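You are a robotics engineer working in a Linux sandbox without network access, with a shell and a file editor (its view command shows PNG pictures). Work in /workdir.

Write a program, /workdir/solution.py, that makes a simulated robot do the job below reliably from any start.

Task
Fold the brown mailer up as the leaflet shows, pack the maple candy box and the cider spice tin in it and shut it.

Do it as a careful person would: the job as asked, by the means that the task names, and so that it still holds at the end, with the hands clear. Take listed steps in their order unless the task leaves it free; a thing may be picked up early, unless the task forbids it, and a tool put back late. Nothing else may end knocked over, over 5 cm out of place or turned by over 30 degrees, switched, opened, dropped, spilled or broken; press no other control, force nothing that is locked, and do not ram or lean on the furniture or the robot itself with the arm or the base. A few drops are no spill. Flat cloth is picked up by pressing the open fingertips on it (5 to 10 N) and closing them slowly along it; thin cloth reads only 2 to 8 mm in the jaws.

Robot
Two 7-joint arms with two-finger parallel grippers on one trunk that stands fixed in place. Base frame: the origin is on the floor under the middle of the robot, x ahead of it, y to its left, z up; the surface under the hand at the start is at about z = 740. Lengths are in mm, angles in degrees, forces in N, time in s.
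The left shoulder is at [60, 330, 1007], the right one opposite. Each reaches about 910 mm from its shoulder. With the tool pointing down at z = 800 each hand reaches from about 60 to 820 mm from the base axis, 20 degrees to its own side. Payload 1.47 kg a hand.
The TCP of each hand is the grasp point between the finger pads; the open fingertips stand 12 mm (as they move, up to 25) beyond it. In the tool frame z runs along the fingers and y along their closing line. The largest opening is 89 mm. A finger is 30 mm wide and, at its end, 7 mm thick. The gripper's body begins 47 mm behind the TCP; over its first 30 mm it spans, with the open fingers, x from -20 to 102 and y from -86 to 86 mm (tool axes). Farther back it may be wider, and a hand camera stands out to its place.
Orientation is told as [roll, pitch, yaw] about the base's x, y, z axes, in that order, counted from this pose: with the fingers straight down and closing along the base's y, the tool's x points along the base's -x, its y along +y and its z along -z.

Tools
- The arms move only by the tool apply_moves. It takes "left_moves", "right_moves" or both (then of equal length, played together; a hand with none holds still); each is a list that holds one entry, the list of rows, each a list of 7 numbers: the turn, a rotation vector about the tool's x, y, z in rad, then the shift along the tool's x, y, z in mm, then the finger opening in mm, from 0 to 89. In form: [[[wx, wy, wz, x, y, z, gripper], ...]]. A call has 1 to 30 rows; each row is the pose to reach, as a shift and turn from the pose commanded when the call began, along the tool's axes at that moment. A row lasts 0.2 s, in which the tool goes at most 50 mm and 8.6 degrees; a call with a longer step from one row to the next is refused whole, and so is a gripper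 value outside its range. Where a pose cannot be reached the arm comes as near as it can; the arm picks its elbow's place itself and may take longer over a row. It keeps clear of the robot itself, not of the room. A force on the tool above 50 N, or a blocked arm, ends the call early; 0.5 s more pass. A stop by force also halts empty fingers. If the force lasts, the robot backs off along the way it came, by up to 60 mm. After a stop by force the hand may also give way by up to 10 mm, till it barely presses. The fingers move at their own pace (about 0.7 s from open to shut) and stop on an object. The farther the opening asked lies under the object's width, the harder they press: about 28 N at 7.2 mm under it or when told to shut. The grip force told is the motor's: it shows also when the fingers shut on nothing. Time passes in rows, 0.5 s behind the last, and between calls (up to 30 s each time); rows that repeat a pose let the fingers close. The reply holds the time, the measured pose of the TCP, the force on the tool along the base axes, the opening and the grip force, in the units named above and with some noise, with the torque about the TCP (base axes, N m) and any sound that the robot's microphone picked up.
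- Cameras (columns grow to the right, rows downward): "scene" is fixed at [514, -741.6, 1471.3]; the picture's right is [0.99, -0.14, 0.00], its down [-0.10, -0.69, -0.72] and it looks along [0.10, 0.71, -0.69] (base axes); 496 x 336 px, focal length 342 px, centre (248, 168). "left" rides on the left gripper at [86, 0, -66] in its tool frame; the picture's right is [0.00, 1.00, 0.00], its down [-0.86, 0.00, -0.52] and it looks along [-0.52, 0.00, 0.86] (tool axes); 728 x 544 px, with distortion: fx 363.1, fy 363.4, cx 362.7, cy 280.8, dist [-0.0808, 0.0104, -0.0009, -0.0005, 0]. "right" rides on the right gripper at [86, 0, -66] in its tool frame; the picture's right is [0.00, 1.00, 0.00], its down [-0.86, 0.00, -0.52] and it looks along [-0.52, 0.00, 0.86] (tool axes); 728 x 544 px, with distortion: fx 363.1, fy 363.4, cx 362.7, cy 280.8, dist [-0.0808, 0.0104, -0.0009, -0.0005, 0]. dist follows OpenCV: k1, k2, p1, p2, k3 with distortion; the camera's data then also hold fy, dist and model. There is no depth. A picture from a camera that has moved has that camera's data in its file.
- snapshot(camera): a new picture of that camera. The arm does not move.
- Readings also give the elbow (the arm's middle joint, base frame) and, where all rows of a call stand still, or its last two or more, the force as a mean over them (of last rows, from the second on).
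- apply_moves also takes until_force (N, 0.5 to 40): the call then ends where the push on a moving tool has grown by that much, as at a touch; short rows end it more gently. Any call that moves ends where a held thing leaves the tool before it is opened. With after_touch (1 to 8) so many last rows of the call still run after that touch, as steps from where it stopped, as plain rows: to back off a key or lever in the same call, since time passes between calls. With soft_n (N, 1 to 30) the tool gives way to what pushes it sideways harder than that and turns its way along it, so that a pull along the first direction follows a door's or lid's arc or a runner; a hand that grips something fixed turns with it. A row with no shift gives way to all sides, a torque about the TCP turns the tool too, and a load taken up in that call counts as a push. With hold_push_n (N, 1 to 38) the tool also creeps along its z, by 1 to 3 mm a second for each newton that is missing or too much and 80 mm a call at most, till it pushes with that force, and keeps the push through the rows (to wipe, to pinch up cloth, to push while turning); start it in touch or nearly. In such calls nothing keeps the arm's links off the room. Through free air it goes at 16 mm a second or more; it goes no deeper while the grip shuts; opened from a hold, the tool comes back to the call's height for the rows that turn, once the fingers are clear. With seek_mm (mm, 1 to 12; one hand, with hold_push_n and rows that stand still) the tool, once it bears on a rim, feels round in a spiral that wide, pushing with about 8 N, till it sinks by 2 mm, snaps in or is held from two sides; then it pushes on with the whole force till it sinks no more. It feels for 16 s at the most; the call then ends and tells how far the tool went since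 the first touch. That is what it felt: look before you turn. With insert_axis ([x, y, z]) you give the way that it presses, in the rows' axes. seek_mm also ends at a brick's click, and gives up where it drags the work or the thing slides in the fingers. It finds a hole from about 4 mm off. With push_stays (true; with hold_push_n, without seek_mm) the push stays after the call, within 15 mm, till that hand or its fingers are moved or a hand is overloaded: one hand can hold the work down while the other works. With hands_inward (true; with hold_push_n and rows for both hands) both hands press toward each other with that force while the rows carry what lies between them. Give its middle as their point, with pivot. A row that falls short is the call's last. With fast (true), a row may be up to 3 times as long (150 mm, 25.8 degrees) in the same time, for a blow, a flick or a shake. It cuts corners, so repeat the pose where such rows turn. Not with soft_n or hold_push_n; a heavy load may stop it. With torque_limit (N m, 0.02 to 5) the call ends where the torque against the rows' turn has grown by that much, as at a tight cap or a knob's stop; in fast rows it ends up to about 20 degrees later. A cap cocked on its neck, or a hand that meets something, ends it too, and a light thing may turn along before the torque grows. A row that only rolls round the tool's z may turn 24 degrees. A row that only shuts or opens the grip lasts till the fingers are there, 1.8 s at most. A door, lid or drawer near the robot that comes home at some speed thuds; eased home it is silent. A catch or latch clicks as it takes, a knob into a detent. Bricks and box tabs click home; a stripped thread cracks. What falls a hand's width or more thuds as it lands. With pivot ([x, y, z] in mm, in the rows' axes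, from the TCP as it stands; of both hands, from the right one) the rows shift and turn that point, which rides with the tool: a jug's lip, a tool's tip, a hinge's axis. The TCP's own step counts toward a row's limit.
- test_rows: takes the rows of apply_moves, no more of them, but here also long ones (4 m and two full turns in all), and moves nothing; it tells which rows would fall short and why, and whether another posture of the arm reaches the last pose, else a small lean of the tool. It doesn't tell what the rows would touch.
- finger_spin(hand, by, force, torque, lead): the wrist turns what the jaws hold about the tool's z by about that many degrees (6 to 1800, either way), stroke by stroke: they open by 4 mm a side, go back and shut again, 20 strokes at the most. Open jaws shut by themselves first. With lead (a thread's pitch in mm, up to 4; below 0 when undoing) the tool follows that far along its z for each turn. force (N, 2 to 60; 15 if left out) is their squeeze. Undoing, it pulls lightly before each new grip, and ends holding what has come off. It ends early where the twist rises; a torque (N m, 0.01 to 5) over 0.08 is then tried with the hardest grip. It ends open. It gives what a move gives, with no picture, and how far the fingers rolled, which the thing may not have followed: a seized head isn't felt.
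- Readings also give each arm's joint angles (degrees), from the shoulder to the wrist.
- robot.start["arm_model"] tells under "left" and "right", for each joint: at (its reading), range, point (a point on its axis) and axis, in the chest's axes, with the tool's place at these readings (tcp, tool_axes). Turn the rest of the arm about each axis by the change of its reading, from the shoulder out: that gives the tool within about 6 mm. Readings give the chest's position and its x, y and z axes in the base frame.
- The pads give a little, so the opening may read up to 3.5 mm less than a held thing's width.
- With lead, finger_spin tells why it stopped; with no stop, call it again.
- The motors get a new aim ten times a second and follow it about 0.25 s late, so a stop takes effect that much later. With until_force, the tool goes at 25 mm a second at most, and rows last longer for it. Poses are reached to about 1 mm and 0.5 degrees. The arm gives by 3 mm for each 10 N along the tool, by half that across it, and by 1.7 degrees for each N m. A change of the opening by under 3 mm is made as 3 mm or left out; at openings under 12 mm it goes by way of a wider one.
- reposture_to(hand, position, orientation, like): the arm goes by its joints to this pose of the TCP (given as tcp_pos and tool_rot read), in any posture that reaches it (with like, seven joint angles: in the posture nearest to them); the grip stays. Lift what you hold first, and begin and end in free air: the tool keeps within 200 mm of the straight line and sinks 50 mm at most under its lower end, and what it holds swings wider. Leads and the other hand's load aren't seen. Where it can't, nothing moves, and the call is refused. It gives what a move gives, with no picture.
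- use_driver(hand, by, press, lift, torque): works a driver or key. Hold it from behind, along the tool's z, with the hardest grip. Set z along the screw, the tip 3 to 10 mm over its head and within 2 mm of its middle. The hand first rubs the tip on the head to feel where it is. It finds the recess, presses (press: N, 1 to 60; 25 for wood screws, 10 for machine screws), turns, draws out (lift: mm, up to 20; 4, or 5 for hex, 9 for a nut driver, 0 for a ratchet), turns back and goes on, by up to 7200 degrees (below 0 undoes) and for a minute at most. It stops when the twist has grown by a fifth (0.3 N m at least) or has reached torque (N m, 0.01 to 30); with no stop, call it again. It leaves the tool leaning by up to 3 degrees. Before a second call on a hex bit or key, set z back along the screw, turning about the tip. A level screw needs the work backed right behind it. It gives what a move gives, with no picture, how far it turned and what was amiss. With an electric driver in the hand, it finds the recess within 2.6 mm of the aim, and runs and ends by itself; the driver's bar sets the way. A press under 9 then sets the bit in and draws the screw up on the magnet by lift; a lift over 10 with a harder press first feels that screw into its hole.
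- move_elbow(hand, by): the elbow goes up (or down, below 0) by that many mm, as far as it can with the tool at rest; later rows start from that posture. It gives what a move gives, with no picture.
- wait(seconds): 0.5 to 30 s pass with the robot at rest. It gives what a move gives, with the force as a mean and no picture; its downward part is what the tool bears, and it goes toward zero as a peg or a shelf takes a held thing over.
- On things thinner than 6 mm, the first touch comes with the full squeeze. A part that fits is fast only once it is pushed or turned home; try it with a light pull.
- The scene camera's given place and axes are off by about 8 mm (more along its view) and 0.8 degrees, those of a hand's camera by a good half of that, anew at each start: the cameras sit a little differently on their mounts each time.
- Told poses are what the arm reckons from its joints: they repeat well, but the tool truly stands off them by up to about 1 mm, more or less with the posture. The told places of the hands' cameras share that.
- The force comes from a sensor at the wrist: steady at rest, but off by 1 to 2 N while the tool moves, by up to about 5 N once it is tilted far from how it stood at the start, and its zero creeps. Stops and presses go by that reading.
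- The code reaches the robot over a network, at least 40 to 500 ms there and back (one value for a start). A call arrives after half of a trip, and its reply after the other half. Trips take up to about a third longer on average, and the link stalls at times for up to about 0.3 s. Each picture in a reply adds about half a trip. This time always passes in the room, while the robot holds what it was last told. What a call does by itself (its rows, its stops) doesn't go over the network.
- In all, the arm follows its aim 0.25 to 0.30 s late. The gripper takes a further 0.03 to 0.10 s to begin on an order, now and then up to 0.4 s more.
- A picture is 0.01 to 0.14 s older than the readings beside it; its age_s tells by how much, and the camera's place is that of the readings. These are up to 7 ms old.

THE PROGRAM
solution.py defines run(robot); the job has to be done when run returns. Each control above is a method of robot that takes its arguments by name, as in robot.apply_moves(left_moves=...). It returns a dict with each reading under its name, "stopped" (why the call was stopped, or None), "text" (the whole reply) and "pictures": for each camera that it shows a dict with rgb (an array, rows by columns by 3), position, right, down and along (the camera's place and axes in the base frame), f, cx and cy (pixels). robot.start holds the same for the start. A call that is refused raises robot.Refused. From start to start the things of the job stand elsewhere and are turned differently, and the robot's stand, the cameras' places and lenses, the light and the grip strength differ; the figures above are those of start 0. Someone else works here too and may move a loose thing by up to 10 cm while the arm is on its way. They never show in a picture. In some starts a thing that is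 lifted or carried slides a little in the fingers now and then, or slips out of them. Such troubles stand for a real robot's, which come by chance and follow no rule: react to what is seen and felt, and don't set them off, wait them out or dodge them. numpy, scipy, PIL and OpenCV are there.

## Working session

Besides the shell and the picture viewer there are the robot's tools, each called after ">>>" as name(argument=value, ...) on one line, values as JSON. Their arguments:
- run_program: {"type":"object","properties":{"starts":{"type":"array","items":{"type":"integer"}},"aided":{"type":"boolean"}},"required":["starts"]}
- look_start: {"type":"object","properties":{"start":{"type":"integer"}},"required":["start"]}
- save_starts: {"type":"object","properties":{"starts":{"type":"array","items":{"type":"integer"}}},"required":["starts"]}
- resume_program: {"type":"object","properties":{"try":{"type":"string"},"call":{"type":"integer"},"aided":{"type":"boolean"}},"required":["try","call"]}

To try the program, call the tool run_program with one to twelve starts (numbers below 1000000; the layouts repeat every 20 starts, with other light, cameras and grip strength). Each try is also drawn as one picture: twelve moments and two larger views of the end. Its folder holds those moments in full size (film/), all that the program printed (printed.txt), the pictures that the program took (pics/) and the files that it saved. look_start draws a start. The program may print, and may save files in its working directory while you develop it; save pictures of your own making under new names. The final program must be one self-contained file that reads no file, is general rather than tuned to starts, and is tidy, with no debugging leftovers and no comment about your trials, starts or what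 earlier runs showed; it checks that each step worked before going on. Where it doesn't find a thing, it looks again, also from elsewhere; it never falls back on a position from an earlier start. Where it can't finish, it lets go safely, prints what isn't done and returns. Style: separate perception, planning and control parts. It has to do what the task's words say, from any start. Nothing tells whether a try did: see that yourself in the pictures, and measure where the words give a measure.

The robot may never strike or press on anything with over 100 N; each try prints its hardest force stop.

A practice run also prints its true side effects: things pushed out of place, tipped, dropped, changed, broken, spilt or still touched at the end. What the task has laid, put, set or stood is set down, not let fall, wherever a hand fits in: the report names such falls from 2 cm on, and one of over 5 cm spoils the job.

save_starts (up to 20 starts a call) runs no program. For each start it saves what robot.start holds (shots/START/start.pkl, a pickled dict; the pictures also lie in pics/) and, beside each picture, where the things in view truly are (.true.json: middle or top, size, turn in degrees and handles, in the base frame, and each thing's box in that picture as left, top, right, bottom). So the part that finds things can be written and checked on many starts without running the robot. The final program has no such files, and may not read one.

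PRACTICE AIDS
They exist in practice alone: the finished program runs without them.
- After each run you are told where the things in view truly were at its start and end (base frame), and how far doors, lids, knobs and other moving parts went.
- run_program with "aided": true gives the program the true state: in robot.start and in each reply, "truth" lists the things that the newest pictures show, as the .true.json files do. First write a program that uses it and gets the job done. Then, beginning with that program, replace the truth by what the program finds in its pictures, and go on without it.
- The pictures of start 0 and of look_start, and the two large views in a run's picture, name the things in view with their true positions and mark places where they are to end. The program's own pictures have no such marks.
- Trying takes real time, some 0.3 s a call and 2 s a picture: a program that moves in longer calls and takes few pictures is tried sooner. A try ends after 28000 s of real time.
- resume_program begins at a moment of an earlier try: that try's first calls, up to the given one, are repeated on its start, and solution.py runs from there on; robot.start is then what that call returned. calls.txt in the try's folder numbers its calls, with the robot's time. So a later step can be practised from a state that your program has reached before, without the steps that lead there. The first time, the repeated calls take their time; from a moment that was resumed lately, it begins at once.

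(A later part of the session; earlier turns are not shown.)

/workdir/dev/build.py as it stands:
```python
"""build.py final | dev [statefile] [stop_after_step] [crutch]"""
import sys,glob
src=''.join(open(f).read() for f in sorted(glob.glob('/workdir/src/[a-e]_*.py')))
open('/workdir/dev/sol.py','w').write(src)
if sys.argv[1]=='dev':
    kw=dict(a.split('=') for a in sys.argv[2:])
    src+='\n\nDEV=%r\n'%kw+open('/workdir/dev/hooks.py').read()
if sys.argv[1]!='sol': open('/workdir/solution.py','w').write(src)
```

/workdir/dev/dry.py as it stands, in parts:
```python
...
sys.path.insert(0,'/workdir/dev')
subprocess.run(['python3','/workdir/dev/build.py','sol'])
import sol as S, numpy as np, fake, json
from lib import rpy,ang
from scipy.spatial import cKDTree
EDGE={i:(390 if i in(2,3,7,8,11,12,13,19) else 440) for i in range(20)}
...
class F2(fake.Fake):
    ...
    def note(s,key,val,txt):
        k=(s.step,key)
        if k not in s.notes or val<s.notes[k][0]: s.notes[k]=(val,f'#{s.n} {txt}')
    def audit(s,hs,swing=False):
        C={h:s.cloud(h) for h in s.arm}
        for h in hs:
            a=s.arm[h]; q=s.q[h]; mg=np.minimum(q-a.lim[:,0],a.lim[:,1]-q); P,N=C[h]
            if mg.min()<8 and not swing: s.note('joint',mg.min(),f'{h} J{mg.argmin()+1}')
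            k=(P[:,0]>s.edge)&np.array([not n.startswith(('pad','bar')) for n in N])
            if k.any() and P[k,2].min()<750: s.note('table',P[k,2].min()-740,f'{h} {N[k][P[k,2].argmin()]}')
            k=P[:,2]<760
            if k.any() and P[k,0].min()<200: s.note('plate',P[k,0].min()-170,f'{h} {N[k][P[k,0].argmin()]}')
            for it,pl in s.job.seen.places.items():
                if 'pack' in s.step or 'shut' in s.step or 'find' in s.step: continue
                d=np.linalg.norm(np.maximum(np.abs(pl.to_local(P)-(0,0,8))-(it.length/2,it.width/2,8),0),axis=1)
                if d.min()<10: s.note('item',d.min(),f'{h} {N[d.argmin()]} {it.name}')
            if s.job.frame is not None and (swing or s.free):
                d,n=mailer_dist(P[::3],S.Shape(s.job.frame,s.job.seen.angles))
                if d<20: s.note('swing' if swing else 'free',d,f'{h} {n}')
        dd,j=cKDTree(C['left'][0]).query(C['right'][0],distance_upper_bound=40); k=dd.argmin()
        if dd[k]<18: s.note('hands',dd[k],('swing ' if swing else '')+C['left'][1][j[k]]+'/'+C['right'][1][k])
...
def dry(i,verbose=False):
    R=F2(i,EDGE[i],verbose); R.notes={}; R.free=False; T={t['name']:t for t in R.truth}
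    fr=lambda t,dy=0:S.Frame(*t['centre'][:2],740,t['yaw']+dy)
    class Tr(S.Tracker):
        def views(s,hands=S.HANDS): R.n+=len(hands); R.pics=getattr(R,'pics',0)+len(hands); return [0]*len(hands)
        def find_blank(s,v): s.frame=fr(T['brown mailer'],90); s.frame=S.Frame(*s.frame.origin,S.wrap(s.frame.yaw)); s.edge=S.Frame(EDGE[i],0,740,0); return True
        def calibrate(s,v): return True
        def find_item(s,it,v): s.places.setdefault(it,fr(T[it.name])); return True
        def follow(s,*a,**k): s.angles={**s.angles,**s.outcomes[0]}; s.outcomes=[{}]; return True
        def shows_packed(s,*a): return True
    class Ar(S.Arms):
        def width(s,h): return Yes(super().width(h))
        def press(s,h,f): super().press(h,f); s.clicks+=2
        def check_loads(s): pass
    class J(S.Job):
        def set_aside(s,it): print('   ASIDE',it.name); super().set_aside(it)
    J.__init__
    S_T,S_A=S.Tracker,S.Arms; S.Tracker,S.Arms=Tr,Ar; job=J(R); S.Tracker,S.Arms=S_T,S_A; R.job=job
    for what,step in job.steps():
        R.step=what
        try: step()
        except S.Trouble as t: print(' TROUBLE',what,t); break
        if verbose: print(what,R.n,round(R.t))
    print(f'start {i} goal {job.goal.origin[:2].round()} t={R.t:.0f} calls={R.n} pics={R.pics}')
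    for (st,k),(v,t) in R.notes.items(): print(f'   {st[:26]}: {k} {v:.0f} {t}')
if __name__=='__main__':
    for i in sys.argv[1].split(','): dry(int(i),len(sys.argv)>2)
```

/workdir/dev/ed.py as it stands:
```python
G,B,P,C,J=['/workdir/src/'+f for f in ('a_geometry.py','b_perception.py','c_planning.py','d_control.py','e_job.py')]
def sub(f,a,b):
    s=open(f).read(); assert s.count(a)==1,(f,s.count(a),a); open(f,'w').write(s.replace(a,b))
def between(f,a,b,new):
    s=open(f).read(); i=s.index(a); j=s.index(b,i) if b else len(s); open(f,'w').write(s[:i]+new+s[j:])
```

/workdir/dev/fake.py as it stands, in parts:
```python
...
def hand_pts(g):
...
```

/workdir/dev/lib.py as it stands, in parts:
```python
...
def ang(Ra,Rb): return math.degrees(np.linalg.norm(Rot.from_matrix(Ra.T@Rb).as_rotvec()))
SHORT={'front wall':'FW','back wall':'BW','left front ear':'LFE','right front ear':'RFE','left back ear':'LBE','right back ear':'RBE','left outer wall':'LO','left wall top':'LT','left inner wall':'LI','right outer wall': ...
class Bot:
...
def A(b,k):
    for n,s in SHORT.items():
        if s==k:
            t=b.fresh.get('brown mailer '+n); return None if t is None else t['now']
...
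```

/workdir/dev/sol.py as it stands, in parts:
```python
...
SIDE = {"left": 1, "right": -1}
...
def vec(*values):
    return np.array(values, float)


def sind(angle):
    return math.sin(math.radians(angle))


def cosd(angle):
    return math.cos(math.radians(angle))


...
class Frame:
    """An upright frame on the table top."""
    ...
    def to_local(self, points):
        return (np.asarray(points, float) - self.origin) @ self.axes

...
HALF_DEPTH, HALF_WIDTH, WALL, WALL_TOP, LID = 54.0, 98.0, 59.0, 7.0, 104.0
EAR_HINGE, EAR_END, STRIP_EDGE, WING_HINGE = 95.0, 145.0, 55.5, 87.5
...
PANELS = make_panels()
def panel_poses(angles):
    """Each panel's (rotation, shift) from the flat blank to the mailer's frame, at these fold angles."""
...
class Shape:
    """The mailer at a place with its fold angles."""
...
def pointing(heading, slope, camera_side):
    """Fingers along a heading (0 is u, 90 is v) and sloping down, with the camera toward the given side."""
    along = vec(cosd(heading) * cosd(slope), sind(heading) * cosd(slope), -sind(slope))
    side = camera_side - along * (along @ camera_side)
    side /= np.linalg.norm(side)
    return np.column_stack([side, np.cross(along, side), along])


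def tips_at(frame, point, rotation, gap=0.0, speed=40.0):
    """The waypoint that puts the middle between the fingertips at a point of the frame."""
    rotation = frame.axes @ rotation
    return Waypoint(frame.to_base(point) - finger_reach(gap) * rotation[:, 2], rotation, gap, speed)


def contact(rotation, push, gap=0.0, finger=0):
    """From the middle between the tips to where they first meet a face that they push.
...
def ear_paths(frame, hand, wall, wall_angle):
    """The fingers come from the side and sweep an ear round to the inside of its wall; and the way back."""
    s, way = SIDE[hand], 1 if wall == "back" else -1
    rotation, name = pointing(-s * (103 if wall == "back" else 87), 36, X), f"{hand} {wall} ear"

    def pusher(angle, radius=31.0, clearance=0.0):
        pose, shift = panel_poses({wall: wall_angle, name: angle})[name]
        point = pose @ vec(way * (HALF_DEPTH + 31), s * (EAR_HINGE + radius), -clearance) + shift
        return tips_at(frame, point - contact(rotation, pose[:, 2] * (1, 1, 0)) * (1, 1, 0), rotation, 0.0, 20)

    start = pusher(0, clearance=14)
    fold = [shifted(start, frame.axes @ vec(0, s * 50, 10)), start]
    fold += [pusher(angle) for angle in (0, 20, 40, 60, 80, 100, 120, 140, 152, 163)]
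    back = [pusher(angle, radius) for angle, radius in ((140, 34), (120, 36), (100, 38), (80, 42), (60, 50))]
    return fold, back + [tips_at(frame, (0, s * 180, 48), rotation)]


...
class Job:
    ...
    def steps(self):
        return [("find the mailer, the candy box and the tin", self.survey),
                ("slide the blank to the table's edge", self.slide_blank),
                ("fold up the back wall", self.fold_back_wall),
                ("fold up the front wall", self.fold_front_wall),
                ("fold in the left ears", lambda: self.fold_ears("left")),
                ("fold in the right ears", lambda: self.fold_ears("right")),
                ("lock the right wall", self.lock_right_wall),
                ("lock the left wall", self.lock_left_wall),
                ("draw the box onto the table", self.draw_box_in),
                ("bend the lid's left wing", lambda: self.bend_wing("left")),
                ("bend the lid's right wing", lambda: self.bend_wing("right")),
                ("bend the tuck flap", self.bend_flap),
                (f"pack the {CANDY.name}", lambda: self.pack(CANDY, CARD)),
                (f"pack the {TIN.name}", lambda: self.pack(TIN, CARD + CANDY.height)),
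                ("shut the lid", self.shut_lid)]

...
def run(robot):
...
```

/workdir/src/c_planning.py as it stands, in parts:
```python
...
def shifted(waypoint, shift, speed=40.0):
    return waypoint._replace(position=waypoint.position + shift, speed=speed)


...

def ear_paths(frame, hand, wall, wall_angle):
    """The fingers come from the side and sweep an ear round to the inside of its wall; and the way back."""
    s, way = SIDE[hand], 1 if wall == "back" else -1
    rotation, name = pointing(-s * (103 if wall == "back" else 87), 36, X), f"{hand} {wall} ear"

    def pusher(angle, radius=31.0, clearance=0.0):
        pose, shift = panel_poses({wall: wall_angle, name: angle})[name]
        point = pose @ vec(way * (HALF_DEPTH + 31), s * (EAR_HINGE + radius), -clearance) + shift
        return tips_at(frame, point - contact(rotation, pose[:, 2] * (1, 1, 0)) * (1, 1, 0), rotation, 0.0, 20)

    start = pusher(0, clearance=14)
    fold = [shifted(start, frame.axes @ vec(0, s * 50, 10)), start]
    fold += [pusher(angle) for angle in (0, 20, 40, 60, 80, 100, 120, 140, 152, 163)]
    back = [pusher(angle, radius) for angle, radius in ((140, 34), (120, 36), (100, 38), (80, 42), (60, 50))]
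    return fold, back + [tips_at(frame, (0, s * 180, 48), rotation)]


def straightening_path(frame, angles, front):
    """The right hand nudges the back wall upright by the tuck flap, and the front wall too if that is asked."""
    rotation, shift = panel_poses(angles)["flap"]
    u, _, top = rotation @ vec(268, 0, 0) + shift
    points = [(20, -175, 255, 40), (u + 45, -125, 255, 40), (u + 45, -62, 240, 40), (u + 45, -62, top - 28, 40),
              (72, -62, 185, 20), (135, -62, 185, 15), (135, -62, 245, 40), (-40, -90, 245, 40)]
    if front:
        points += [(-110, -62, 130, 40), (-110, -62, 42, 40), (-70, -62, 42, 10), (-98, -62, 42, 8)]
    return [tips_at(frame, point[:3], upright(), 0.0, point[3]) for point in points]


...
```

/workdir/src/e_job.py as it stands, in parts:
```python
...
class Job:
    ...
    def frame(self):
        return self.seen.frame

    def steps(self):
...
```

```bash
cd /workdir; cat > dev/earc.py <<'EOF'
"""clearance of the hand along ear paths"""
import sys,subprocess
sys.path.insert(0,'/workdir/dev')
subprocess.run(['python3','/workdir/dev/build.py','sol'])
import sol as S, numpy as np, fake
from sol import *
F=Frame(0,0,0,0)
def dists(P,angles,names):
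    sh=Shape(F,angles); out={}
    for k,(n,p) in enumerate(PANELS.items()):
        if n not in names: continue
        Q=(P-sh.shifts[k])@sh.rotations[k]; e=np.roll(p.outline,-1,0)-p.outline
        nn=np.stack([e[:,1],-e[:,0]],1); nn/=np.linalg.norm(nn,axis=1)[:,None]
        d=np.hypot(np.maximum(0,(Q[:,:2]@nn.T-(p.outline*nn).sum(1)).max(1)),Q[:,2]-1.5)-1.5
        out[n]=(d.min(),d.argmin())
    return out
def pusher(hand,wall,wall_angle,rotation,angle,radius=31.,clearance=0.,rho=31):
    s,way=SIDE[hand],1 if wall=='back' else -1; name=f'{hand} {wall} ear'
    pose,shift=panel_poses({wall:wall_angle,name:angle})[name]
    point=pose@vec(way*(HALF_DEPTH+rho),s*(EAR_HINGE+radius),-clearance)+shift
    return tips_at(F,point-contact(rotation,pose[:,2]*(1,1,0))*(1,1,0),rotation,0.,20)
def cloud(w):
    P,N=fake.hand_pts(w.gap); return w.position+P@w.rotation.T,N
def report(wp,angles,names):
    P,N=cloud(wp); d=dists(P,angles,names)
    k=(np.abs(P[:,1])>225)|((P[:,0]>65)&(np.abs(P[:,1])>146))
    return ' '.join(f"{''.join(x[0] for x in n.split())}:{v:.0f}{N[i][:3]}" for n,(v,i) in d.items() if v<15)+(f' low{P[k,2].min():.0f}' if k.any() else '')
if __name__=='__main__':
  for hd,sl in((93,27),(103,27),(103,36)):
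    for bw in(62,76):
        print(hd,sl,bw)
        R=pointing(-hd,sl,X)
        for a,c in ((0,14),(20,0),(60,0),(100,0),(140,0),(163,0)):
            print('   ',a,report(pusher('left','back',bw,R,a,clearance=c),{'back':bw,'front':78},['left wing','lid','back','left front ear']))
EOF
python3 dev/earc.py
```

```text
93 27 62
    0  low16
    20  low27
    60 b:14pad low35
    100  low63
    140 lw:5cam low48
    163 b:6pad lw:13cam low30
93 27 76
    0  low22
    20  low28
    60 b:14pad low32
    100  low58
    140  low56
    163 b:7pad l:15pad lw:10bod low43
103 27 62
    0  low15
    20  low27
    60 b:10pad lw:15pad low35
    100 lw:12cam low48
    140  low34
    163 b:6pad l:14pad lw:10bod low29
103 27 76
    0  low22
    20  low28
    60 b:10pad lw:10knu low32
    100  low46
    140 lw:7bod low44
    163 b:6pad l:11pad lw:2bod low29
103 36 62
    0 lw:13knu low25
    20 lw:12knu low33
    60 b:11pad lw:13knu low45
    100 lw:4cam low66
    140 lw:9cam low47
    163 b:6pad lw:13bod low42
103 36 76
    0  low31
    20 lw:15knu low34
    60 b:11pad lw:4knu low42
    100  low62
    140 lw:7bod low61
    163 b:7pad l:11knu lw:-1bod low42
```

```bash
cd /workdir; for r in runs/036_start0 runs/036_start2 runs/036_start3 runs/037_start2 runs/037_start3 runs/037_start7 runs/037_start9; do echo $r; awk '/^== 4/{p=1} /^== 6/{p=0} p' $r/log.txt | grep -E "wait|fit" | sed 's/.*\] w[0-9.]* *//' | cut -c1-110; done
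```

```text
runs/036_start0
FW79 BW61 LBE155
FW71 BW61 LID-1 LFE157 LBE91
  62 fit q0.73 [467.5 -10.3  -2.9] e[ 0.3  0.3 -0.4] LFE94/93 LBE90/91
  70 fit q0.76 [466.  -12.1  -2.8] e[ 0.  -0.3 -0.4]
  75 fit q0.79 [467.  -11.5  -2.9] e[ 1.   0.5 -0.6] BW75/74
FW70 BW64 LFE93 LBE91 RBE153
FW62 BW64 LFE93 LBE91 RFE172 RBE90
  86 fit q0.81 [471.4  -8.5   0.4] e[ 0.4 -0.3 -0.2] RBE91/90 RFE102/102
runs/036_start2
FW78 BW66 LBE156
FW69 BW66 LFE156 LBE92
  73 fit q0.75 [420.9 -10.3  -2.9] e[-0.4  0.7 -0.4] LBE91/92 LFE92/92
  81 fit q0.78 [419.9 -11.5  -2.8] e[-0.9  0.1 -0.2]
  86 fit q0.75 [420.2 -11.2  -2.7] e[-0.6  0.4 -0.1] BW76/75
FW68 BW65 LFE92 LBE92 RBE150 RW10
FW63 BW65 LFE92 LBE92 RFE169 RBE89
  97 fit q0.83 [424.2  -7.8  -0.4] e[ 0.1  0.2 -0. ] RFE99/101 RBE89/89
runs/036_start3
FW78 BW63 LBE157
FW70 BW63 LID-2 LFE156 LBE93
  77 fit q0.72 [418.4 -12.1  -3. ] e[-0.7 -0.3 -0.6] LBE93/93 LFE94/92
  85 fit q0.77 [417.3 -13.1  -2.6] e[-0.7 -0.7 -0.2]
  90 fit q0.78 [417.6 -12.9  -2.6] e[-0.4 -0.3 -0.2] LBE96/93 BW76/74
FW70 BW62 LFE92 LBE93 RBE152
FW65 BW62 LFE92 LBE93 RFE166 RBE89
  101 fit q0.83 [420.3 -12.1  -1. ] e[-0.7 -0.7 -0.4] RFE93/98 RBE89/89
runs/037_start2
FW77 BW68 LBE153 LW88
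FW69 BW74 LFE152 LBE91
  73 fit q0.65 ev75 [421.7  -8.7  -3.9] e[-0.4  1.1 -0.3] LBE90/91 LFE90/90
  83 fit q0.77 ev148 [420.5 -10.8  -3.7] e[-0.5 -0.  -0.2]
FW69 BW83 LFE90 LBE91 LW51 RBE172 RW82
FW62 BW74 LFE90 LBE91 LW51 RFE166 RBE102
  94 fit q0.78 ev139 [424.5  -8.8  -1.5] e[ 0.4 -0.3 -0. ] RFE97/98 RBE102/102
runs/037_start3
FW78 BW70 LBE153 LW90
FW66 BW73 LFE161 LBE90
  77 fit q0.49 ev-11 [424.6 -13.4  -5.1] e[ 0.2 -0.3 -0. ] FW81/66 LBE89/90 LFE99/95 CRUTCH
  87 fit q0.79 ev161 [421.8 -13.5  -5.2] e[-1.2 -0.5  0.1]
FW66 BW76 LFE95 LBE90 RBE151 RW84
FW62 BW74 LFE95 LBE90 LW52 RFE164 RBE90
  98 fit q0.80 ev161 [425.3  -9.7  -4.2] e[-0.6 -0.5 -0.6] RBE90/90 RFE96/97
runs/037_start7
FW77 BW67 LBE152 LW88
FW68 BW71 LFE152 LBE90
  87 fit q0.78 ev171 [418.   -8.8  -3. ] e[-1.   0.2  0. ] LFE91/90 LBE91/90
  97 fit q0.80 ev153 [416.4 -10.1  -2.9] e[-1.6 -0.1  0. ]
FW68 BW83 LFE90 LBE90 LW50 RBE172 RW82
FW64 BW74 LFE90 LBE90 LW50 RFE166 RBE102
  108 fit q0.80 ev166 [419.5  -8.5  -1.6] e[-0.6 -0.3  0.1] RBE102/102 RFE97/99
runs/037_start9
FW79 BW68 LBE155 LW89
FW70 BW73 LFE152 LBE92
  73 fit q0.70 ev114 [470.9  -7.9  -1.5] e[0.9 0.9 0.2] LBE93/92 LFE91/89
  83 fit q0.69 ev127 [468.9 -10.1  -1.6] e[ 0.1 -0.5 -0.1]
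FW70 BW81 LFE89 LBE92 LW51 RBE167 RW84
FW65 BW74 LFE89 LBE92 LW51 RFE162 RBE99
  94 fit q0.73 ev160 [470.8  -8.9  -0.9] e[ 0.8 -0.4 -0.3] RBE99/99 RFE91/96
```

```bash
cd /workdir; cat > /tmp/es.py <<'EOF'
import sys; sys.path.insert(0,'/workdir/dev')
from earc import *
import itertools
def side(roll): return vec(cosd(roll),0,sind(roll))
def score(hd0,hd1,sl,roll,rho=31,v=False):
    worst=(99,''); low=99
    for a,c in ((0,14),(20,0),(40,0),(60,0),(80,0),(100,0),(120,0),(140,0),(163,0)):
        R=pointing(-(hd0+(hd1-hd0)*a/163),sl,side(roll))
        for bw in(61,77):
            P,N=cloud(pusher('left','back',bw,R,a,clearance=c,rho=rho))
            k=(np.abs(P[:,1])>225)|((P[:,0]>65)&(np.abs(P[:,1])>146))
            if k.any(): low=min(low,P[k,2].min())
            m=np.array([not n.startswith(('pad','bar')) for n in N])
            for n,(d,i) in dists(P,{'back':bw,'front':78},['left wing','left front ear','front','left outer']).items(): worst=min(worst,(d,f'{n} {N[i]} a{a} bw{bw}'))
            for n,(d,i) in dists(P[m],{'back':bw,'front':78,'left back ear':a},['lid','back','left back ear']).items(): worst=min(worst,(d+8,f'{n} {N[m][i]} a{a} bw{bw}'))
    return worst,low
res=[]
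for hd0,hd1,sl,roll in itertools.product((88,98),(70,80,90),(22,28,34,42),(0,90,110,135,160,180)):
    w,low=score(hd0,hd1,sl,roll); res.append((min(w[0],low-8),hd0,hd1,sl,roll,round(low),round(w[0]),w[1]))
for r in sorted(res,reverse=True)[:25]: print(r[1:])
print(score(93,93,27,0),score(103,103,36,0))
EOF
time python3 /tmp/es.py
```

```text
(88, 70, 34, 135, 20, 14, 'left wing knuckle-1 a120 bw77')
(98, 70, 34, 135, 23, 12, 'left wing knuckle-1 a120 bw77')
(98, 80, 34, 160, 22, 12, 'left wing knuckle-1 a0 bw61')
(98, 70, 34, 160, 22, 12, 'left wing knuckle-1 a0 bw61')
(88, 70, 34, 160, 22, 11, 'left wing knuckle-1 a0 bw61')
(88, 90, 34, 180, 23, 11, 'left wing box a163 bw77')
(88, 80, 34, 160, 22, 10, 'left wing body a100 bw77')
(88, 70, 28, 90, 17, 13, 'left wing knuckle-1 a163 bw77')
(98, 70, 34, 90, 17, 9, 'left wing cam a0 bw77')
(98, 70, 34, 110, 19, 9, 'left wing knuckle-1 a163 bw77')
(88, 90, 28, 180, 17, 12, 'left front ear cam a163 bw61')
(98, 80, 34, 135, 23, 8, 'left wing body a163 bw77')
(88, 80, 34, 135, 20, 8, 'left wing body a163 bw77')
(98, 70, 28, 135, 16, 16, 'left wing knuckle-1 a120 bw77')
(98, 90, 28, 180, 16, 11, 'left wing body a80 bw77')
(98, 70, 28, 110, 16, 12, 'left wing knuckle-1 a163 bw77')
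(88, 70, 34, 110, 16, 9, 'left wing knuckle-1 a163 bw77')
(88, 70, 28, 135, 16, 16, 'left wing body a163 bw77')
(88, 80, 42, 135, 24, 7, 'left wing body a0 bw61')
(88, 70, 42, 135, 24, 7, 'left wing body a0 bw61')
(88, 80, 28, 160, 15, 14, 'left wing body a100 bw77')
(88, 70, 28, 160, 15, 9, 'front cam a163 bw77')
(98, 90, 34, 180, 22, 7, 'left wing body a80 bw77')
(98, 80, 28, 160, 15, 16, 'left wing knuckle-1 a80 bw77')
(98, 70, 28, 160, 15, 9, 'front cam a163 bw77')
((np.float64(3.713324273726869), 'left wing cam a140 bw61'), np.float64(15.262310175658264)) ((np.float64(-0.31686753429759795), 'left wing body a163 bw77'), np.float64(24.148481130231197))
real	0m5.380s
user	0m5.414s
sys	0m0.052s
```

```bash
cd /workdir; cat > /tmp/es2.py <<'EOF'
import sys; sys.path.insert(0,'/workdir/dev')
from earc import *
import itertools
def side(roll): return vec(cosd(roll),0,sind(roll))
def sc(a,c,hd,sl,roll,rho,rad=31):
    worst=(99,''); low=99
    R=pointing(-hd,sl,side(roll))
    for bw in(62,77):
        P,N=cloud(pusher('left','back',bw,R,a,clearance=c,rho=rho,radius=rad))
        k=(np.abs(P[:,1])>225)|((P[:,0]>65)&(np.abs(P[:,1])>146))
        if k.any(): low=min(low,P[k,2].min())
        m=np.array([not n.startswith(('pad','bar')) for n in N])
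        for n,(d,i) in dists(P,{'back':bw,'front':78},['left wing','left front ear','front','left outer']).items(): worst=min(worst,(d,f'{n} {N[i]} bw{bw}'))
        for n,(d,i) in dists(P[m],{'back':bw,'front':78,'left back ear':a},['lid','back','left back ear']).items(): worst=min(worst,(d+8,f'{n} {N[m][i]} bw{bw}'))
    return worst,low
for roll in(0,135,160,180):
  print('roll',roll)
  for a,c,rad in ((0,14,38),(20,0,36),(50,0,33),(80,0,31),(110,0,31),(140,0,31),(163,0,31)):
    res=[]
    for hd,sl,rho in itertools.product((50,60,70,80,90,100,110,120),(16,22,28,34,42,50,60),(31,38)):
        w,low=sc(a,c,hd,sl,roll,rho,rad); res.append((round(min(w[0],low-8)),hd,sl,rho,round(low),round(w[0]),w[1]))
    print(a,[r[:4] for r in sorted(res,reverse=True)[:6]])
EOF
time python3 /tmp/es2.py
```

```text
roll 0
0 [(17, 110, 34, 38), (17, 100, 34, 38), (16, 90, 34, 38), (16, 70, 34, 38), (15, 120, 34, 38), (15, 100, 28, 38)]
20 [(24, 70, 28, 38), (24, 60, 34, 38), (24, 60, 28, 38), (24, 60, 22, 38), (24, 50, 42, 38), (24, 50, 28, 38)]
50 [(25, 60, 28, 31), (24, 70, 22, 31), (24, 60, 34, 31), (24, 60, 22, 31), (24, 50, 42, 31), (24, 50, 34, 31)]
80 [(23, 50, 22, 31), (21, 110, 22, 31), (20, 110, 16, 38), (20, 60, 22, 31), (20, 50, 28, 31), (20, 50, 16, 38)]
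110 [(27, 70, 28, 38), (27, 70, 28, 31), (26, 80, 22, 38), (24, 60, 34, 31), (23, 90, 16, 38), (23, 80, 22, 31)]
140 [(19, 80, 16, 38), (19, 60, 28, 38), (18, 70, 22, 38), (17, 50, 34, 38), (15, 100, 22, 31), (15, 80, 22, 31)]
163 [(14, 90, 22, 31), (14, 90, 16, 38), (14, 80, 16, 38), (13, 90, 22, 38), (13, 70, 22, 31), (11, 70, 22, 38)]
roll 135
0 [(18, 120, 34, 38), (17, 120, 28, 38), (16, 120, 42, 38), (16, 110, 34, 38), (16, 100, 34, 38), (16, 90, 34, 38)]
20 [(20, 90, 34, 31), (20, 90, 28, 31), (20, 80, 34, 31), (20, 80, 28, 31), (20, 70, 34, 31), (20, 60, 22, 38)]
50 [(24, 70, 42, 31), (23, 60, 42, 31), (23, 60, 34, 31), (23, 50, 50, 31), (23, 50, 42, 31), (23, 50, 34, 31)]
80 [(29, 50, 50, 31), (27, 60, 42, 38), (26, 60, 50, 31), (26, 60, 42, 31), (26, 50, 50, 38), (26, 50, 42, 38)]
110 [(26, 50, 42, 31), (26, 50, 34, 38), (25, 60, 42, 31), (24, 60, 34, 31), (24, 60, 28, 38), (24, 50, 50, 31)]
140 [(30, 60, 60, 31), (30, 60, 50, 31), (29, 70, 50, 31), (29, 50, 60, 31), (28, 70, 42, 31), (27, 70, 34, 38)]
163 [(23, 60, 42, 31), (23, 50, 50, 31), (23, 50, 42, 38), (23, 50, 42, 31), (22, 60, 50, 38), (22, 60, 50, 31)]
roll 160
0 [(16, 80, 34, 38), (15, 120, 34, 38), (15, 120, 34, 31), (15, 110, 34, 38), (15, 70, 34, 38), (14, 120, 28, 38)]
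20 [(23, 70, 22, 38), (22, 90, 28, 38), (22, 80, 28, 38), (22, 60, 22, 38), (21, 100, 28, 38), (21, 90, 34, 38)]
50 [(27, 70, 34, 31), (27, 60, 42, 31), (26, 60, 22, 38), (25, 80, 34, 31), (25, 70, 28, 31), (25, 60, 50, 31)]
80 [(22, 70, 28, 31), (22, 70, 22, 31), (21, 70, 34, 31), (21, 60, 42, 31), (21, 60, 22, 38), (20, 80, 34, 31)]
110 [(32, 70, 60, 38), (30, 70, 60, 31), (29, 80, 42, 31), (28, 90, 34, 38), (28, 80, 50, 38), (28, 80, 50, 31)]
140 [(27, 60, 60, 31), (26, 70, 42, 38), (25, 80, 34, 38), (25, 80, 28, 38), (25, 70, 50, 38), (25, 70, 50, 31)]
163 [(20, 60, 60, 31), (19, 80, 34, 31), (19, 70, 42, 38), (19, 70, 34, 38), (18, 80, 22, 38), (18, 70, 42, 31)]
roll 180
0 [(17, 110, 34, 38), (17, 100, 34, 38), (16, 90, 34, 38), (16, 70, 34, 38), (15, 120, 34, 38), (15, 100, 28, 38)]
20 [(24, 70, 28, 38), (23, 70, 34, 38), (23, 70, 22, 38), (23, 60, 42, 38), (22, 90, 34, 31), (22, 90, 28, 31)]
50 [(22, 80, 28, 31), (22, 80, 22, 31), (22, 70, 42, 31), (22, 70, 34, 31), (22, 70, 28, 31), (21, 80, 34, 31)]
80 [(21, 110, 22, 31), (20, 110, 16, 38), (19, 110, 34, 31), (19, 110, 22, 38), (19, 100, 22, 31), (18, 110, 34, 38)]
110 [(33, 90, 34, 38), (33, 90, 28, 38), (33, 80, 42, 38), (32, 70, 60, 38), (32, 70, 50, 38), (32, 60, 60, 38)]
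140 [(25, 60, 60, 38), (24, 90, 28, 38), (23, 70, 50, 38), (21, 70, 60, 38), (21, 70, 60, 31), (21, 60, 60, 31)]
163 [(16, 60, 60, 38), (15, 70, 50, 38), (14, 60, 60, 31), (14, 50, 60, 38), (13, 90, 28, 38), (12, 90, 28, 31)]
real	0m12.183s
user	0m12.165s
sys	0m0.055s
```

```bash
cd /workdir; cat > /tmp/e.py <<'EOF'
import sys; sys.path.insert(0,'/workdir/dev')
from ed import *
between(P,'def ear_paths(','def straightening_path','''def ear_paths(frame, hand, wall, wall_angle):
    """The fingers come from the side and sweep an ear round to the inside of its wall; and the way back.

    At the back wall the hand swings toward the robot as the ear turns, which keeps it off the lid's wing.
    """
    s, way, name = SIDE[hand], 1 if wall == "back" else -1, f"{hand} {wall} ear"

    def pusher(angle, radius, swing, clearance=0.0):
        heading, slope = (96 - 36 * swing, 34 + 10 * swing) if wall == "back" else (85, 34)
        rotation = pointing(-s * heading, slope, Z - X)
        pose, shift = panel_poses({wall: wall_angle, name: angle})[name]
        point = pose @ vec(way * (HALF_DEPTH + 38 - 7 * swing), s * (EAR_HINGE + radius), -clearance) + shift
        return tips_at(frame, point - contact(rotation, pose[:, 2] * (1, 1, 0)) * (1, 1, 0), rotation, 0.0, 20)

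    start = pusher(0, 33, 0, clearance=14)
    fold = [shifted(start, frame.axes @ vec(0, s * 50, 10)), start]
    fold += [pusher(angle, 31, min(1.0, angle / 80)) for angle in (0, 20, 40, 60, 80, 100, 120, 140, 152, 163)]
    back = [pusher(angle, radius, 1) for angle, radius in ((140, 34), (120, 36), (100, 38), (80, 42), (60, 50))]
    return fold, back + [tips_at(frame, (0, s * 180, 52), frame.axes.T @ back[-1].rotation)]


''')
s=open('/workdir/dev/dry.py').read()
s=s.replace('''        dd,j=cKDTree''','''        for h in hs:
            if s.job.frame is not None and 3<=s.k<=8:
                P,N=C[h]; A=s.job.seen.angles
                for bw in (s.bw or (A.get('back',0),)):
                    for n,(d,i) in earc.dists(s.job.frame.to_local(P),{**A,'back':bw},['left wing','right wing']+(['lid'] if s.k not in(6,) else [])).items():
                        if d<22: s.note(n,d,f'{h} {N[i]} bw{bw:.0f} tip{s.job.frame.to_local(s.pose[h][0]+24*s.pose[h][1][:,2]).round()}')
        dd,j=cKDTree''')
s=s.replace("from lib import rpy,ang","from lib import rpy,ang\nimport earc")
s=s.replace("for what,step in job.steps():\n        R.step=what","for R.k,(what,step) in enumerate(job.steps()):\n        R.step=what; R.bw={3:(62,77),4:(62,77),5:(62,77)}.get(R.k)")
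open('/workdir/dev/dry.py','w').write(s)
EOF
python3 /tmp/e.py; cd dev; python3 dry.py 0,3 v
```

```text
   swing 1 left [20, -1, 0, 113, 0, 69, -150]
   swing 3 right [20, -2, 0, 113, 0, 69, -150]
   swing 7 left [23, 46, 1, 52, -1, 82, 113]
   swing 8 right [2, 29, 4, 80, -2, 71, 96]
find the mailer, the candy box and the tin 10 16
slide the blank to the table's edge 20 27
   swing 21 right [-11, 38, 0, 86, 63, 85, -35]
   swing 22 left [58, -8, -1, 147, -66, 37, -159]
   swing 31 right [24, -7, -1, 125, 0, 62, -147]
fold up the back wall 33 71
   swing 37 left [26, -6, -1, 124, 0, 62, -145]
   swing 44 left [58, -33, -6, 167, -60, 37, -171]
   swing 48 left [26, -6, -1, 124, 0, 62, -145]
fold up the front wall 50 105
   swing 51 left [148, -66, -126, 63, -172, -72, 33]
   swing 57 left [26, -6, -1, 124, 0, 62, -145]
fold in the left ears 59 142
   swing 63 right [24, -7, -1, 125, 0, 62, -147]
   swing 70 right [146, -66, -126, 62, -172, -74, 32]
   swing 76 right [24, -7, -1, 125, 0, 62, -147]
fold in the right ears 78 190
   swing 79 right [18, -5, 1, 114, 0, 71, -161]
   swing 83 right [24, -7, -1, 125, 0, 62, -147]
   swing 86 right [-3, -10, -7, 152, 55, 51, -128]
   swing 90 right [24, -7, -1, 125, 0, 62, -147]
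   swing 99 right [1, -7, -4, 144, 47, 46, -126]
lock the right wall 107 260
   swing 108 left [26, -6, -1, 124, 0, 62, -145]
   swing 109 right [24, -7, -1, 125, 0, 62, -147]
   swing 120 left [1, -11, -6, 152, 57, 49, -127]
lock the left wall 129 308
   swing 130 left [26, -6, -1, 124, 0, 62, -145]
   swing 131 right [24, -7, -1, 125, 0, 62, -147]
   swing 137 left [21, 5, 1, 111, 0, 63, -148]
   swing 139 right [19, 4, 1, 113, 0, 63, -150]
draw the box onto the table 141 320
   swing 150 left [-9, 37, 1, 93, 69, 83, -130]
   swing 154 left [21, 5, 1, 111, 0, 63, -148]
bend the lid's left wing 157 350
   swing 161 right [19, 4, 1, 113, 0, 63, -150]
   swing 168 right [-11, 38, 1, 92, 68, 84, -130]
   swing 172 right [19, 4, 1, 113, 0, 63, -150]
bend the lid's right wing 175 383
   swing 176 right [19, 15, 1, 86, 0, 79, 110]
   swing 181 right [19, 4, 1, 113, 0, 63, -150]
bend the tuck flap 183 412
   swing 187 left [21, 5, 1, 111, 0, 63, -148]
   swing 190 left [5, 11, 1, 113, 0, 56, -29]
pack the maple candy box 205 439
   swing 206 left [21, 5, 1, 111, 0, 63, -148]
   swing 211 right [-8, 13, 2, 109, -1, 57, -144]
pack the cider spice tin 226 465
   swing 228 right [19, 4, 1, 113, 0, 63, -150]
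   swing 232 left [22, -3, -1, 131, 7, 38, 105]
   swing 239 right [22, 27, 1, 73, 0, 80, 113]
   swing 246 right [19, 4, 1, 113, 0, 63, -150]
   swing 250 left [21, 5, 1, 111, 0, 63, -148]
shut the lid 252 520
start 0 goal [467. -10.] t=520 calls=252 pics=62
   fold up the front wall: lid 10 #40 right box bw77 tip[ 20. -45.   2.]
   fold in the left ears: joint 1 #52 left J5
   fold in the left ears: left wing 7 #52 left knuckle-1 bw62 tip[ 84. 120.  37.]
   fold in the left ears: lid 17 #52 left bar-1 bw77 tip[41. 93. 39.]
   fold in the right ears: lid 8 #61 right box bw77 tip[ 24. -42.  10.]
   fold in the right ears: joint 1 #71 right J5
   fold in the right ears: right wing 7 #71 right knuckle1 bw62 tip[  84. -120.   37.]
   lock the right wall: right wing 7 #101 right box bw90 tip[ -4. -80.  41.]
   lock the right wall: table 10 #87 right knuckle1
   lock the right wall: left wing 3 #106 left box bw90 tip[ 0. 95. 11.]
   lock the left wall: lid -0 #128 right box bw90 tip[  4. -45.  10.]
   lock the left wall: right wing 19 #114 right box bw90 tip[  0. -48.  70.]
   lock the left wall: table 10 #121 left knuckle-1
   lock the left wall: left wing 7 #122 left box bw90 tip[-4. 80. 41.]
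   lock the left wall: hands 17 #122 body/body
   draw the box onto the tabl: lid -1 #135 left pad-1 bw90 tip[ 59.  95. 110.]
   draw the box onto the tabl: left wing -1 #135 left pad1 bw90 tip[ 59.  95. 110.]
   bend the lid's left wing: swing 15 #150 left left wing
   bend the lid's right wing: swing 15 #168 right right wing
   swing 1 left [20, -2, 0, 113, 0, 69, -150]
   swing 3 right [20, -2, 0, 113, 0, 69, -150]
   swing 7 left [29, 36, 1, 68, -1, 75, 114]
   swing 8 right [-1, 11, 2, 105, 0, 63, 97]
   ASIDE cider spice tin
   swing 11 right [-9, 9, 0, 116, 0, 56, -59]
find the mailer, the candy box and the tin 23 32
   swing 25 right [-2, 13, 2, 109, -1, 57, 97]
slide the blank to the table's edge 34 47
   swing 35 right [-11, 29, -1, 100, 64, 84, -40]
   swing 36 left [68, -13, -2, 150, -62, 42, -156]
   swing 45 right [28, -16, -3, 134, -1, 62, -144]
fold up the back wall 47 91
   swing 51 left [30, -14, -2, 132, -1, 62, -141]
   swing 58 left [69, -41, -4, 170, -53, 47, -168]
   swing 62 left [30, -14, -2, 132, -1, 62, -141]
fold up the front wall 64 125
   swing 65 left [136, -60, -120, 84, -172, -63, 32]
   swing 71 left [30, -14, -2, 132, -1, 62, -141]
fold in the left ears 73 161
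   swing 77 right [28, -16, -3, 134, -1, 62, -144]
   swing 84 right [134, -60, -121, 83, -172, -65, 31]
   swing 90 right [28, -16, -3, 134, -1, 62, -144]
fold in the right ears 92 209
   swing 93 right [25, -14, -4, 123, -1, 71, -158]
   swing 97 right [28, -16, -3, 134, -1, 62, -144]
   swing 100 right [-6, -20, -6, 161, 53, 52, -128]
   swing 104 right [28, -16, -3, 134, -1, 62, -144]
   swing 113 right [-2, -17, -2, 154, 46, 47, -126]
lock the right wall 121 279
   swing 122 left [30, -14, -2, 132, -1, 62, -141]
   swing 123 right [28, -16, -3, 134, -1, 62, -144]
   swing 134 left [-2, -21, -5, 162, 55, 49, -126]
lock the left wall 143 327
   swing 144 left [30, -14, -2, 132, -1, 62, -141]
   swing 145 right [28, -16, -3, 134, -1, 62, -144]
   swing 151 left [25, -3, -1, 121, 0, 62, -146]
   swing 153 right [23, -5, -1, 123, 0, 62, -148]
draw the box onto the table 155 340
   swing 164 left [-7, 29, -2, 106, 71, 83, -135]
   swing 168 left [25, -3, -1, 121, 0, 62, -146]
bend the lid's left wing 171 370
   swing 175 right [23, -5, -1, 123, 0, 62, -148]
   swing 182 right [-9, 29, -2, 105, 69, 84, -135]
   swing 186 right [23, -5, -1, 123, 0, 62, -148]
bend the lid's right wing 189 403
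   swing 190 right [21, 6, 0, 98, 0, 76, 111]
   swing 195 right [23, -5, -1, 123, 0, 62, -148]
bend the tuck flap 197 432
   swing 201 left [25, -3, -1, 121, 0, 62, -146]
   swing 204 left [6, 9, 2, 116, 0, 55, -84]
pack the maple candy box 219 458
   swing 220 left [25, -3, -1, 121, 0, 62, -146]
   swing 225 right [-13, 10, 0, 114, 0, 56, -62]
pack the cider spice tin 240 484
   swing 242 right [23, -5, -1, 123, 0, 62, -148]
   swing 246 left [26, -12, -2, 140, 5, 37, 109]
   swing 253 right [24, 16, 1, 88, 0, 75, 114]
   swing 260 right [23, -5, -1, 123, 0, 62, -148]
   swing 264 left [25, -3, -1, 121, 0, 62, -146]
shut the lid 266 540
start 3 goal [417. -10.] t=540 calls=266 pics=65
   fold up the front wall: lid 10 #54 right box bw77 tip[ 20. -45.   2.]
   fold up the front wall: plate 27 #59 left body
   fold in the left ears: joint 1 #66 left J5
   fold in the left ears: left wing 7 #66 left knuckle-1 bw62 tip[ 84. 120.  37.]
   fold in the left ears: lid 17 #66 left bar-1 bw77 tip[41. 93. 39.]
   fold in the right ears: lid 8 #75 right box bw77 tip[ 24. -42.  10.]
   fold in the right ears: joint 1 #85 right J5
   fold in the right ears: right wing 7 #85 right knuckle1 bw62 tip[  84. -120.   37.]
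   lock the right wall: right wing 7 #115 right box bw90 tip[ -4. -80.  41.]
   lock the right wall: table 10 #101 right knuckle1
   lock the right wall: left wing 3 #120 left box bw90 tip[ 0. 95. 11.]
   lock the left wall: lid -0 #142 right box bw90 tip[  4. -45.  10.]
   lock the left wall: right wing 19 #128 right box bw90 tip[  0. -48.  70.]
   lock the left wall: table 10 #135 left knuckle-1
   lock the left wall: left wing 7 #136 left box bw90 tip[-4. 80. 41.]
   lock the left wall: hands 17 #136 body/body
   draw the box onto the tabl: lid -1 #149 left pad-1 bw90 tip[ 59.  95. 110.]
   draw the box onto the tabl: left wing -1 #149 left pad1 bw90 tip[ 59.  95. 110.]
   bend the lid's left wing: swing 18 #164 left left wing
   bend the lid's right wing: swing 17 #182 right right wing
```

```bash
cd /workdir; cat > /tmp/es3.py <<'EOF'
import sys; sys.path.insert(0,'/workdir/dev')
from earc import *
import itertools, functools
def side(roll): return vec(cosd(roll),0,sind(roll))
@functools.lru_cache(None)
def sc(a,c,hd,sl,roll,rho,rad=31):
    worst=(99,''); low=99
    R=pointing(-hd,sl,side(roll))
    for bw in(68,78):
        P,N=cloud(pusher('left','back',bw,R,a,clearance=c,rho=rho,radius=rad))
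        k=(np.abs(P[:,1])>228)|((P[:,0]>64)&(np.abs(P[:,1])>153))
        if k.any(): low=min(low,P[k,2].min())
        low=min(low,P[:,2].min()+16)
        m=np.array([not n.startswith(('pad','bar')) for n in N])
        for b in {bw,bw-{140:5,163:12}.get(a,0)}:
            for n,(d,i) in dists(P,{'back':b,'front':78},['left wing','left front ear','front']).items(): worst=min(worst,(d+(0 if 'wing' in n else 6),f'{n} {N[i]} a{a} bw{b}'))
            for n,(d,i) in dists(P[m],{'back':b,'front':78,'left back ear':a},['lid','back','left back ear']).items(): worst=min(worst,(d+12,f'{n} {N[m][i]} a{a} bw{b}'))
    return worst,low
for roll in(-20,0,20,90,105):
  print('roll',roll)
  for a,c,rad in ((0,14,35),(10,0,35),(30,0,33),(60,0,31),(100,0,31),(140,0,31),(163,0,31)):
    res=[]
    for hd,sl,rho in itertools.product((50,60,70,80,90,100),(20,25,30,35,42,50),(31,38)):
        w,low=sc(a,c,hd,sl,roll,rho,rad); res.append((round(min(w[0],low-6)),hd,sl,rho,round(low),round(w[0]),w[1]))
    res=sorted(res,reverse=True)
    print(a,[r[:4] for r in res[:6]],res[0][4:])
EOF
time python3 /tmp/es3.py
```

```text
roll -20
0 [(18, 100, 30, 38), (18, 70, 30, 38), (17, 100, 35, 31), (17, 80, 30, 38), (17, 50, 30, 31), (17, 50, 25, 38)] (24, 20, 'left wing knuckle1 a0 bw68')
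10 [(25, 60, 30, 31), (25, 50, 30, 31), (23, 70, 30, 31), (23, 60, 25, 31), (23, 50, 25, 31), (23, 50, 20, 38)] (32, 25, 'left back ear knuckle-1 a10 bw78')
30 [(30, 50, 42, 31), (29, 60, 35, 31), (28, 70, 30, 31), (28, 60, 30, 31), (28, 50, 35, 31), (27, 80, 30, 31)] (40, 30, 'left wing knuckle1 a30 bw78')
60 [(31, 50, 25, 31), (30, 50, 30, 31), (29, 60, 30, 31), (29, 50, 35, 31), (28, 60, 25, 31), (27, 60, 35, 31)] (44, 31, 'left wing bar1 a60 bw68')
100 [(25, 50, 25, 31), (23, 60, 20, 31), (23, 50, 30, 31), (23, 50, 20, 31), (22, 60, 25, 31), (22, 50, 35, 31)] (45, 25, 'left wing pad1 a100 bw68')
140 [(28, 70, 30, 31), (26, 80, 25, 31), (25, 80, 25, 38), (25, 70, 25, 38), (24, 70, 30, 38), (24, 70, 25, 31)] (44, 28, 'left wing cam a140 bw78')
163 [(21, 70, 25, 31), (21, 60, 30, 31), (20, 70, 30, 31), (20, 60, 30, 38), (20, 60, 25, 38), (19, 70, 25, 38)] (35, 21, 'left wing pad1 a163 bw78')
roll 0
0 [(23, 90, 30, 38), (22, 80, 30, 38), (21, 100, 30, 38), (21, 90, 35, 31), (21, 70, 30, 38), (20, 100, 35, 31)] (29, 23, 'left wing knuckle1 a0 bw68')
10 [(28, 60, 25, 38), (28, 50, 30, 38), (27, 60, 30, 38), (27, 50, 35, 38), (27, 50, 25, 38), (26, 70, 30, 38)] (34, 28, 'left wing bar1 a10 bw68')
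30 [(29, 50, 30, 31), (29, 50, 25, 31), (28, 60, 25, 31), (28, 50, 35, 31), (27, 70, 30, 31), (27, 70, 25, 31)] (37, 29, 'left wing bar1 a30 bw68')
60 [(27, 50, 20, 31), (26, 60, 20, 31), (26, 50, 25, 31), (25, 50, 30, 31), (24, 50, 35, 31), (23, 70, 20, 31)] (36, 27, 'left wing pad1 a60 bw68')
100 [(29, 90, 20, 31), (26, 80, 25, 31), (26, 80, 20, 31), (25, 100, 20, 31), (25, 90, 20, 38), (24, 80, 30, 31)] (39, 29, 'left wing cam a100 bw68')
140 [(22, 70, 20, 38), (22, 60, 25, 38), (19, 70, 20, 31), (19, 50, 30, 38), (18, 80, 20, 31), (18, 70, 25, 31)] (43, 22, 'left wing cam a140 bw78')
163 [(16, 70, 20, 31), (13, 70, 20, 38), (12, 50, 30, 38), (10, 80, 20, 31), (10, 60, 25, 38), (9, 70, 25, 31)] (34, 16, 'left front ear box a163 bw66')
roll 20
0 [(21, 100, 30, 38), (21, 90, 30, 38), (21, 80, 30, 38), (21, 70, 30, 38), (20, 60, 30, 38), (20, 50, 30, 38)] (27, 24, 'left wing knuckle1 a0 bw68')
10 [(26, 50, 25, 38), (25, 50, 30, 38), (24, 70, 30, 31), (24, 60, 30, 38), (24, 60, 25, 38), (24, 50, 42, 31)] (32, 26, 'left wing bar1 a10 bw68')
30 [(27, 50, 25, 31), (26, 50, 30, 31), (25, 60, 25, 31), (25, 50, 35, 31), (24, 60, 35, 31), (24, 60, 30, 31)] (36, 27, 'left wing bar1 a30 bw68')
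60 [(22, 50, 20, 31), (19, 60, 25, 31), (19, 60, 20, 31), (19, 50, 30, 31), (19, 50, 25, 31), (18, 60, 30, 31)] (35, 22, 'left wing pad1 a60 bw68')
100 [(26, 80, 20, 38), (26, 80, 20, 31), (25, 70, 20, 31), (24, 70, 25, 31), (21, 70, 25, 38), (21, 70, 20, 38)] (43, 26, 'left wing cam a100 bw78')
140 [(18, 50, 30, 38), (14, 50, 35, 38), (13, 50, 30, 31), (12, 60, 20, 38), (12, 50, 35, 31), (11, 60, 25, 38)] (46, 18, 'left front ear box a140 bw63')
163 [(7, 60, 20, 38), (6, 50, 30, 38), (6, 50, 30, 31), (6, 50, 25, 38), (5, 60, 20, 31), (5, 50, 25, 31)] (39, 7, 'left wing cam a163 bw78')
roll 90
0 [(21, 90, 25, 38), (21, 50, 25, 38), (20, 100, 25, 38), (20, 60, 25, 38), (19, 100, 30, 38), (19, 70, 25, 38)] (27, 22, 'left wing cam a0 bw68')
10 [(22, 80, 25, 31), (22, 50, 25, 31), (21, 100, 25, 31), (21, 90, 30, 38), (21, 90, 25, 31), (21, 60, 25, 31)] (28, 23, 'left wing pad-1 a10 bw68')
30 [(25, 70, 30, 31), (25, 70, 25, 31), (24, 70, 35, 31), (23, 80, 30, 31), (22, 100, 25, 31), (22, 80, 25, 31)] (38, 25, 'left wing pad-1 a30 bw68')
60 [(27, 50, 42, 31), (26, 50, 35, 31), (26, 50, 30, 31), (25, 90, 35, 31), (25, 70, 42, 31), (25, 70, 35, 31)] (42, 27, 'left wing pad-1 a60 bw68')
100 [(29, 80, 25, 31), (29, 50, 42, 31), (28, 60, 50, 31), (27, 80, 30, 31), (27, 60, 42, 31), (27, 60, 35, 31)] (38, 29, 'left wing bar-1 a100 bw78')
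140 [(27, 60, 35, 31), (26, 60, 42, 31), (25, 70, 25, 31), (25, 70, 20, 31), (25, 60, 50, 31), (24, 60, 50, 38)] (40, 27, 'left wing pad-1 a140 bw78')
163 [(20, 50, 50, 38), (20, 50, 50, 31), (20, 50, 42, 38), (20, 50, 42, 31), (19, 60, 35, 31), (19, 60, 30, 31)] (47, 20, 'left wing bar-1 a163 bw78')
roll 105
0 [(20, 50, 25, 38), (19, 60, 30, 38), (18, 100, 30, 38), (18, 100, 25, 38), (18, 90, 30, 38), (18, 80, 30, 38)] (28, 20, 'left back ear knuckle1 a0 bw68')
10 [(25, 50, 35, 31), (24, 60, 42, 38), (24, 60, 35, 38), (24, 60, 30, 38), (24, 60, 25, 38), (23, 90, 35, 31)] (31, 26, 'left wing pad-1 a10 bw68')
30 [(28, 50, 50, 31), (28, 50, 42, 31), (28, 50, 35, 31), (27, 50, 30, 31), (25, 60, 42, 31), (25, 60, 35, 31)] (40, 28, 'left wing pad-1 a30 bw78')
60 [(24, 80, 35, 31), (24, 80, 30, 31), (24, 80, 25, 31), (24, 60, 35, 31), (24, 60, 30, 31), (24, 60, 25, 31)] (40, 24, 'left wing pad-1 a60 bw78')
100 [(28, 70, 30, 31), (28, 70, 25, 31), (28, 60, 42, 31), (27, 70, 35, 31), (27, 60, 50, 31), (27, 50, 50, 31)] (40, 28, 'left wing bar-1 a100 bw78')
140 [(26, 50, 50, 31), (26, 50, 42, 31), (25, 60, 30, 31), (24, 60, 50, 31), (24, 60, 42, 31), (24, 60, 35, 31)] (42, 26, 'left wing bar-1 a140 bw78')
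163 [(19, 50, 42, 31), (19, 50, 35, 31), (18, 50, 50, 31), (17, 60, 35, 31), (17, 60, 30, 31), (17, 60, 25, 31)] (38, 19, 'left wing bar-1 a163 bw78')
real	0m10.696s
user	0m10.695s
sys	0m0.066s
```

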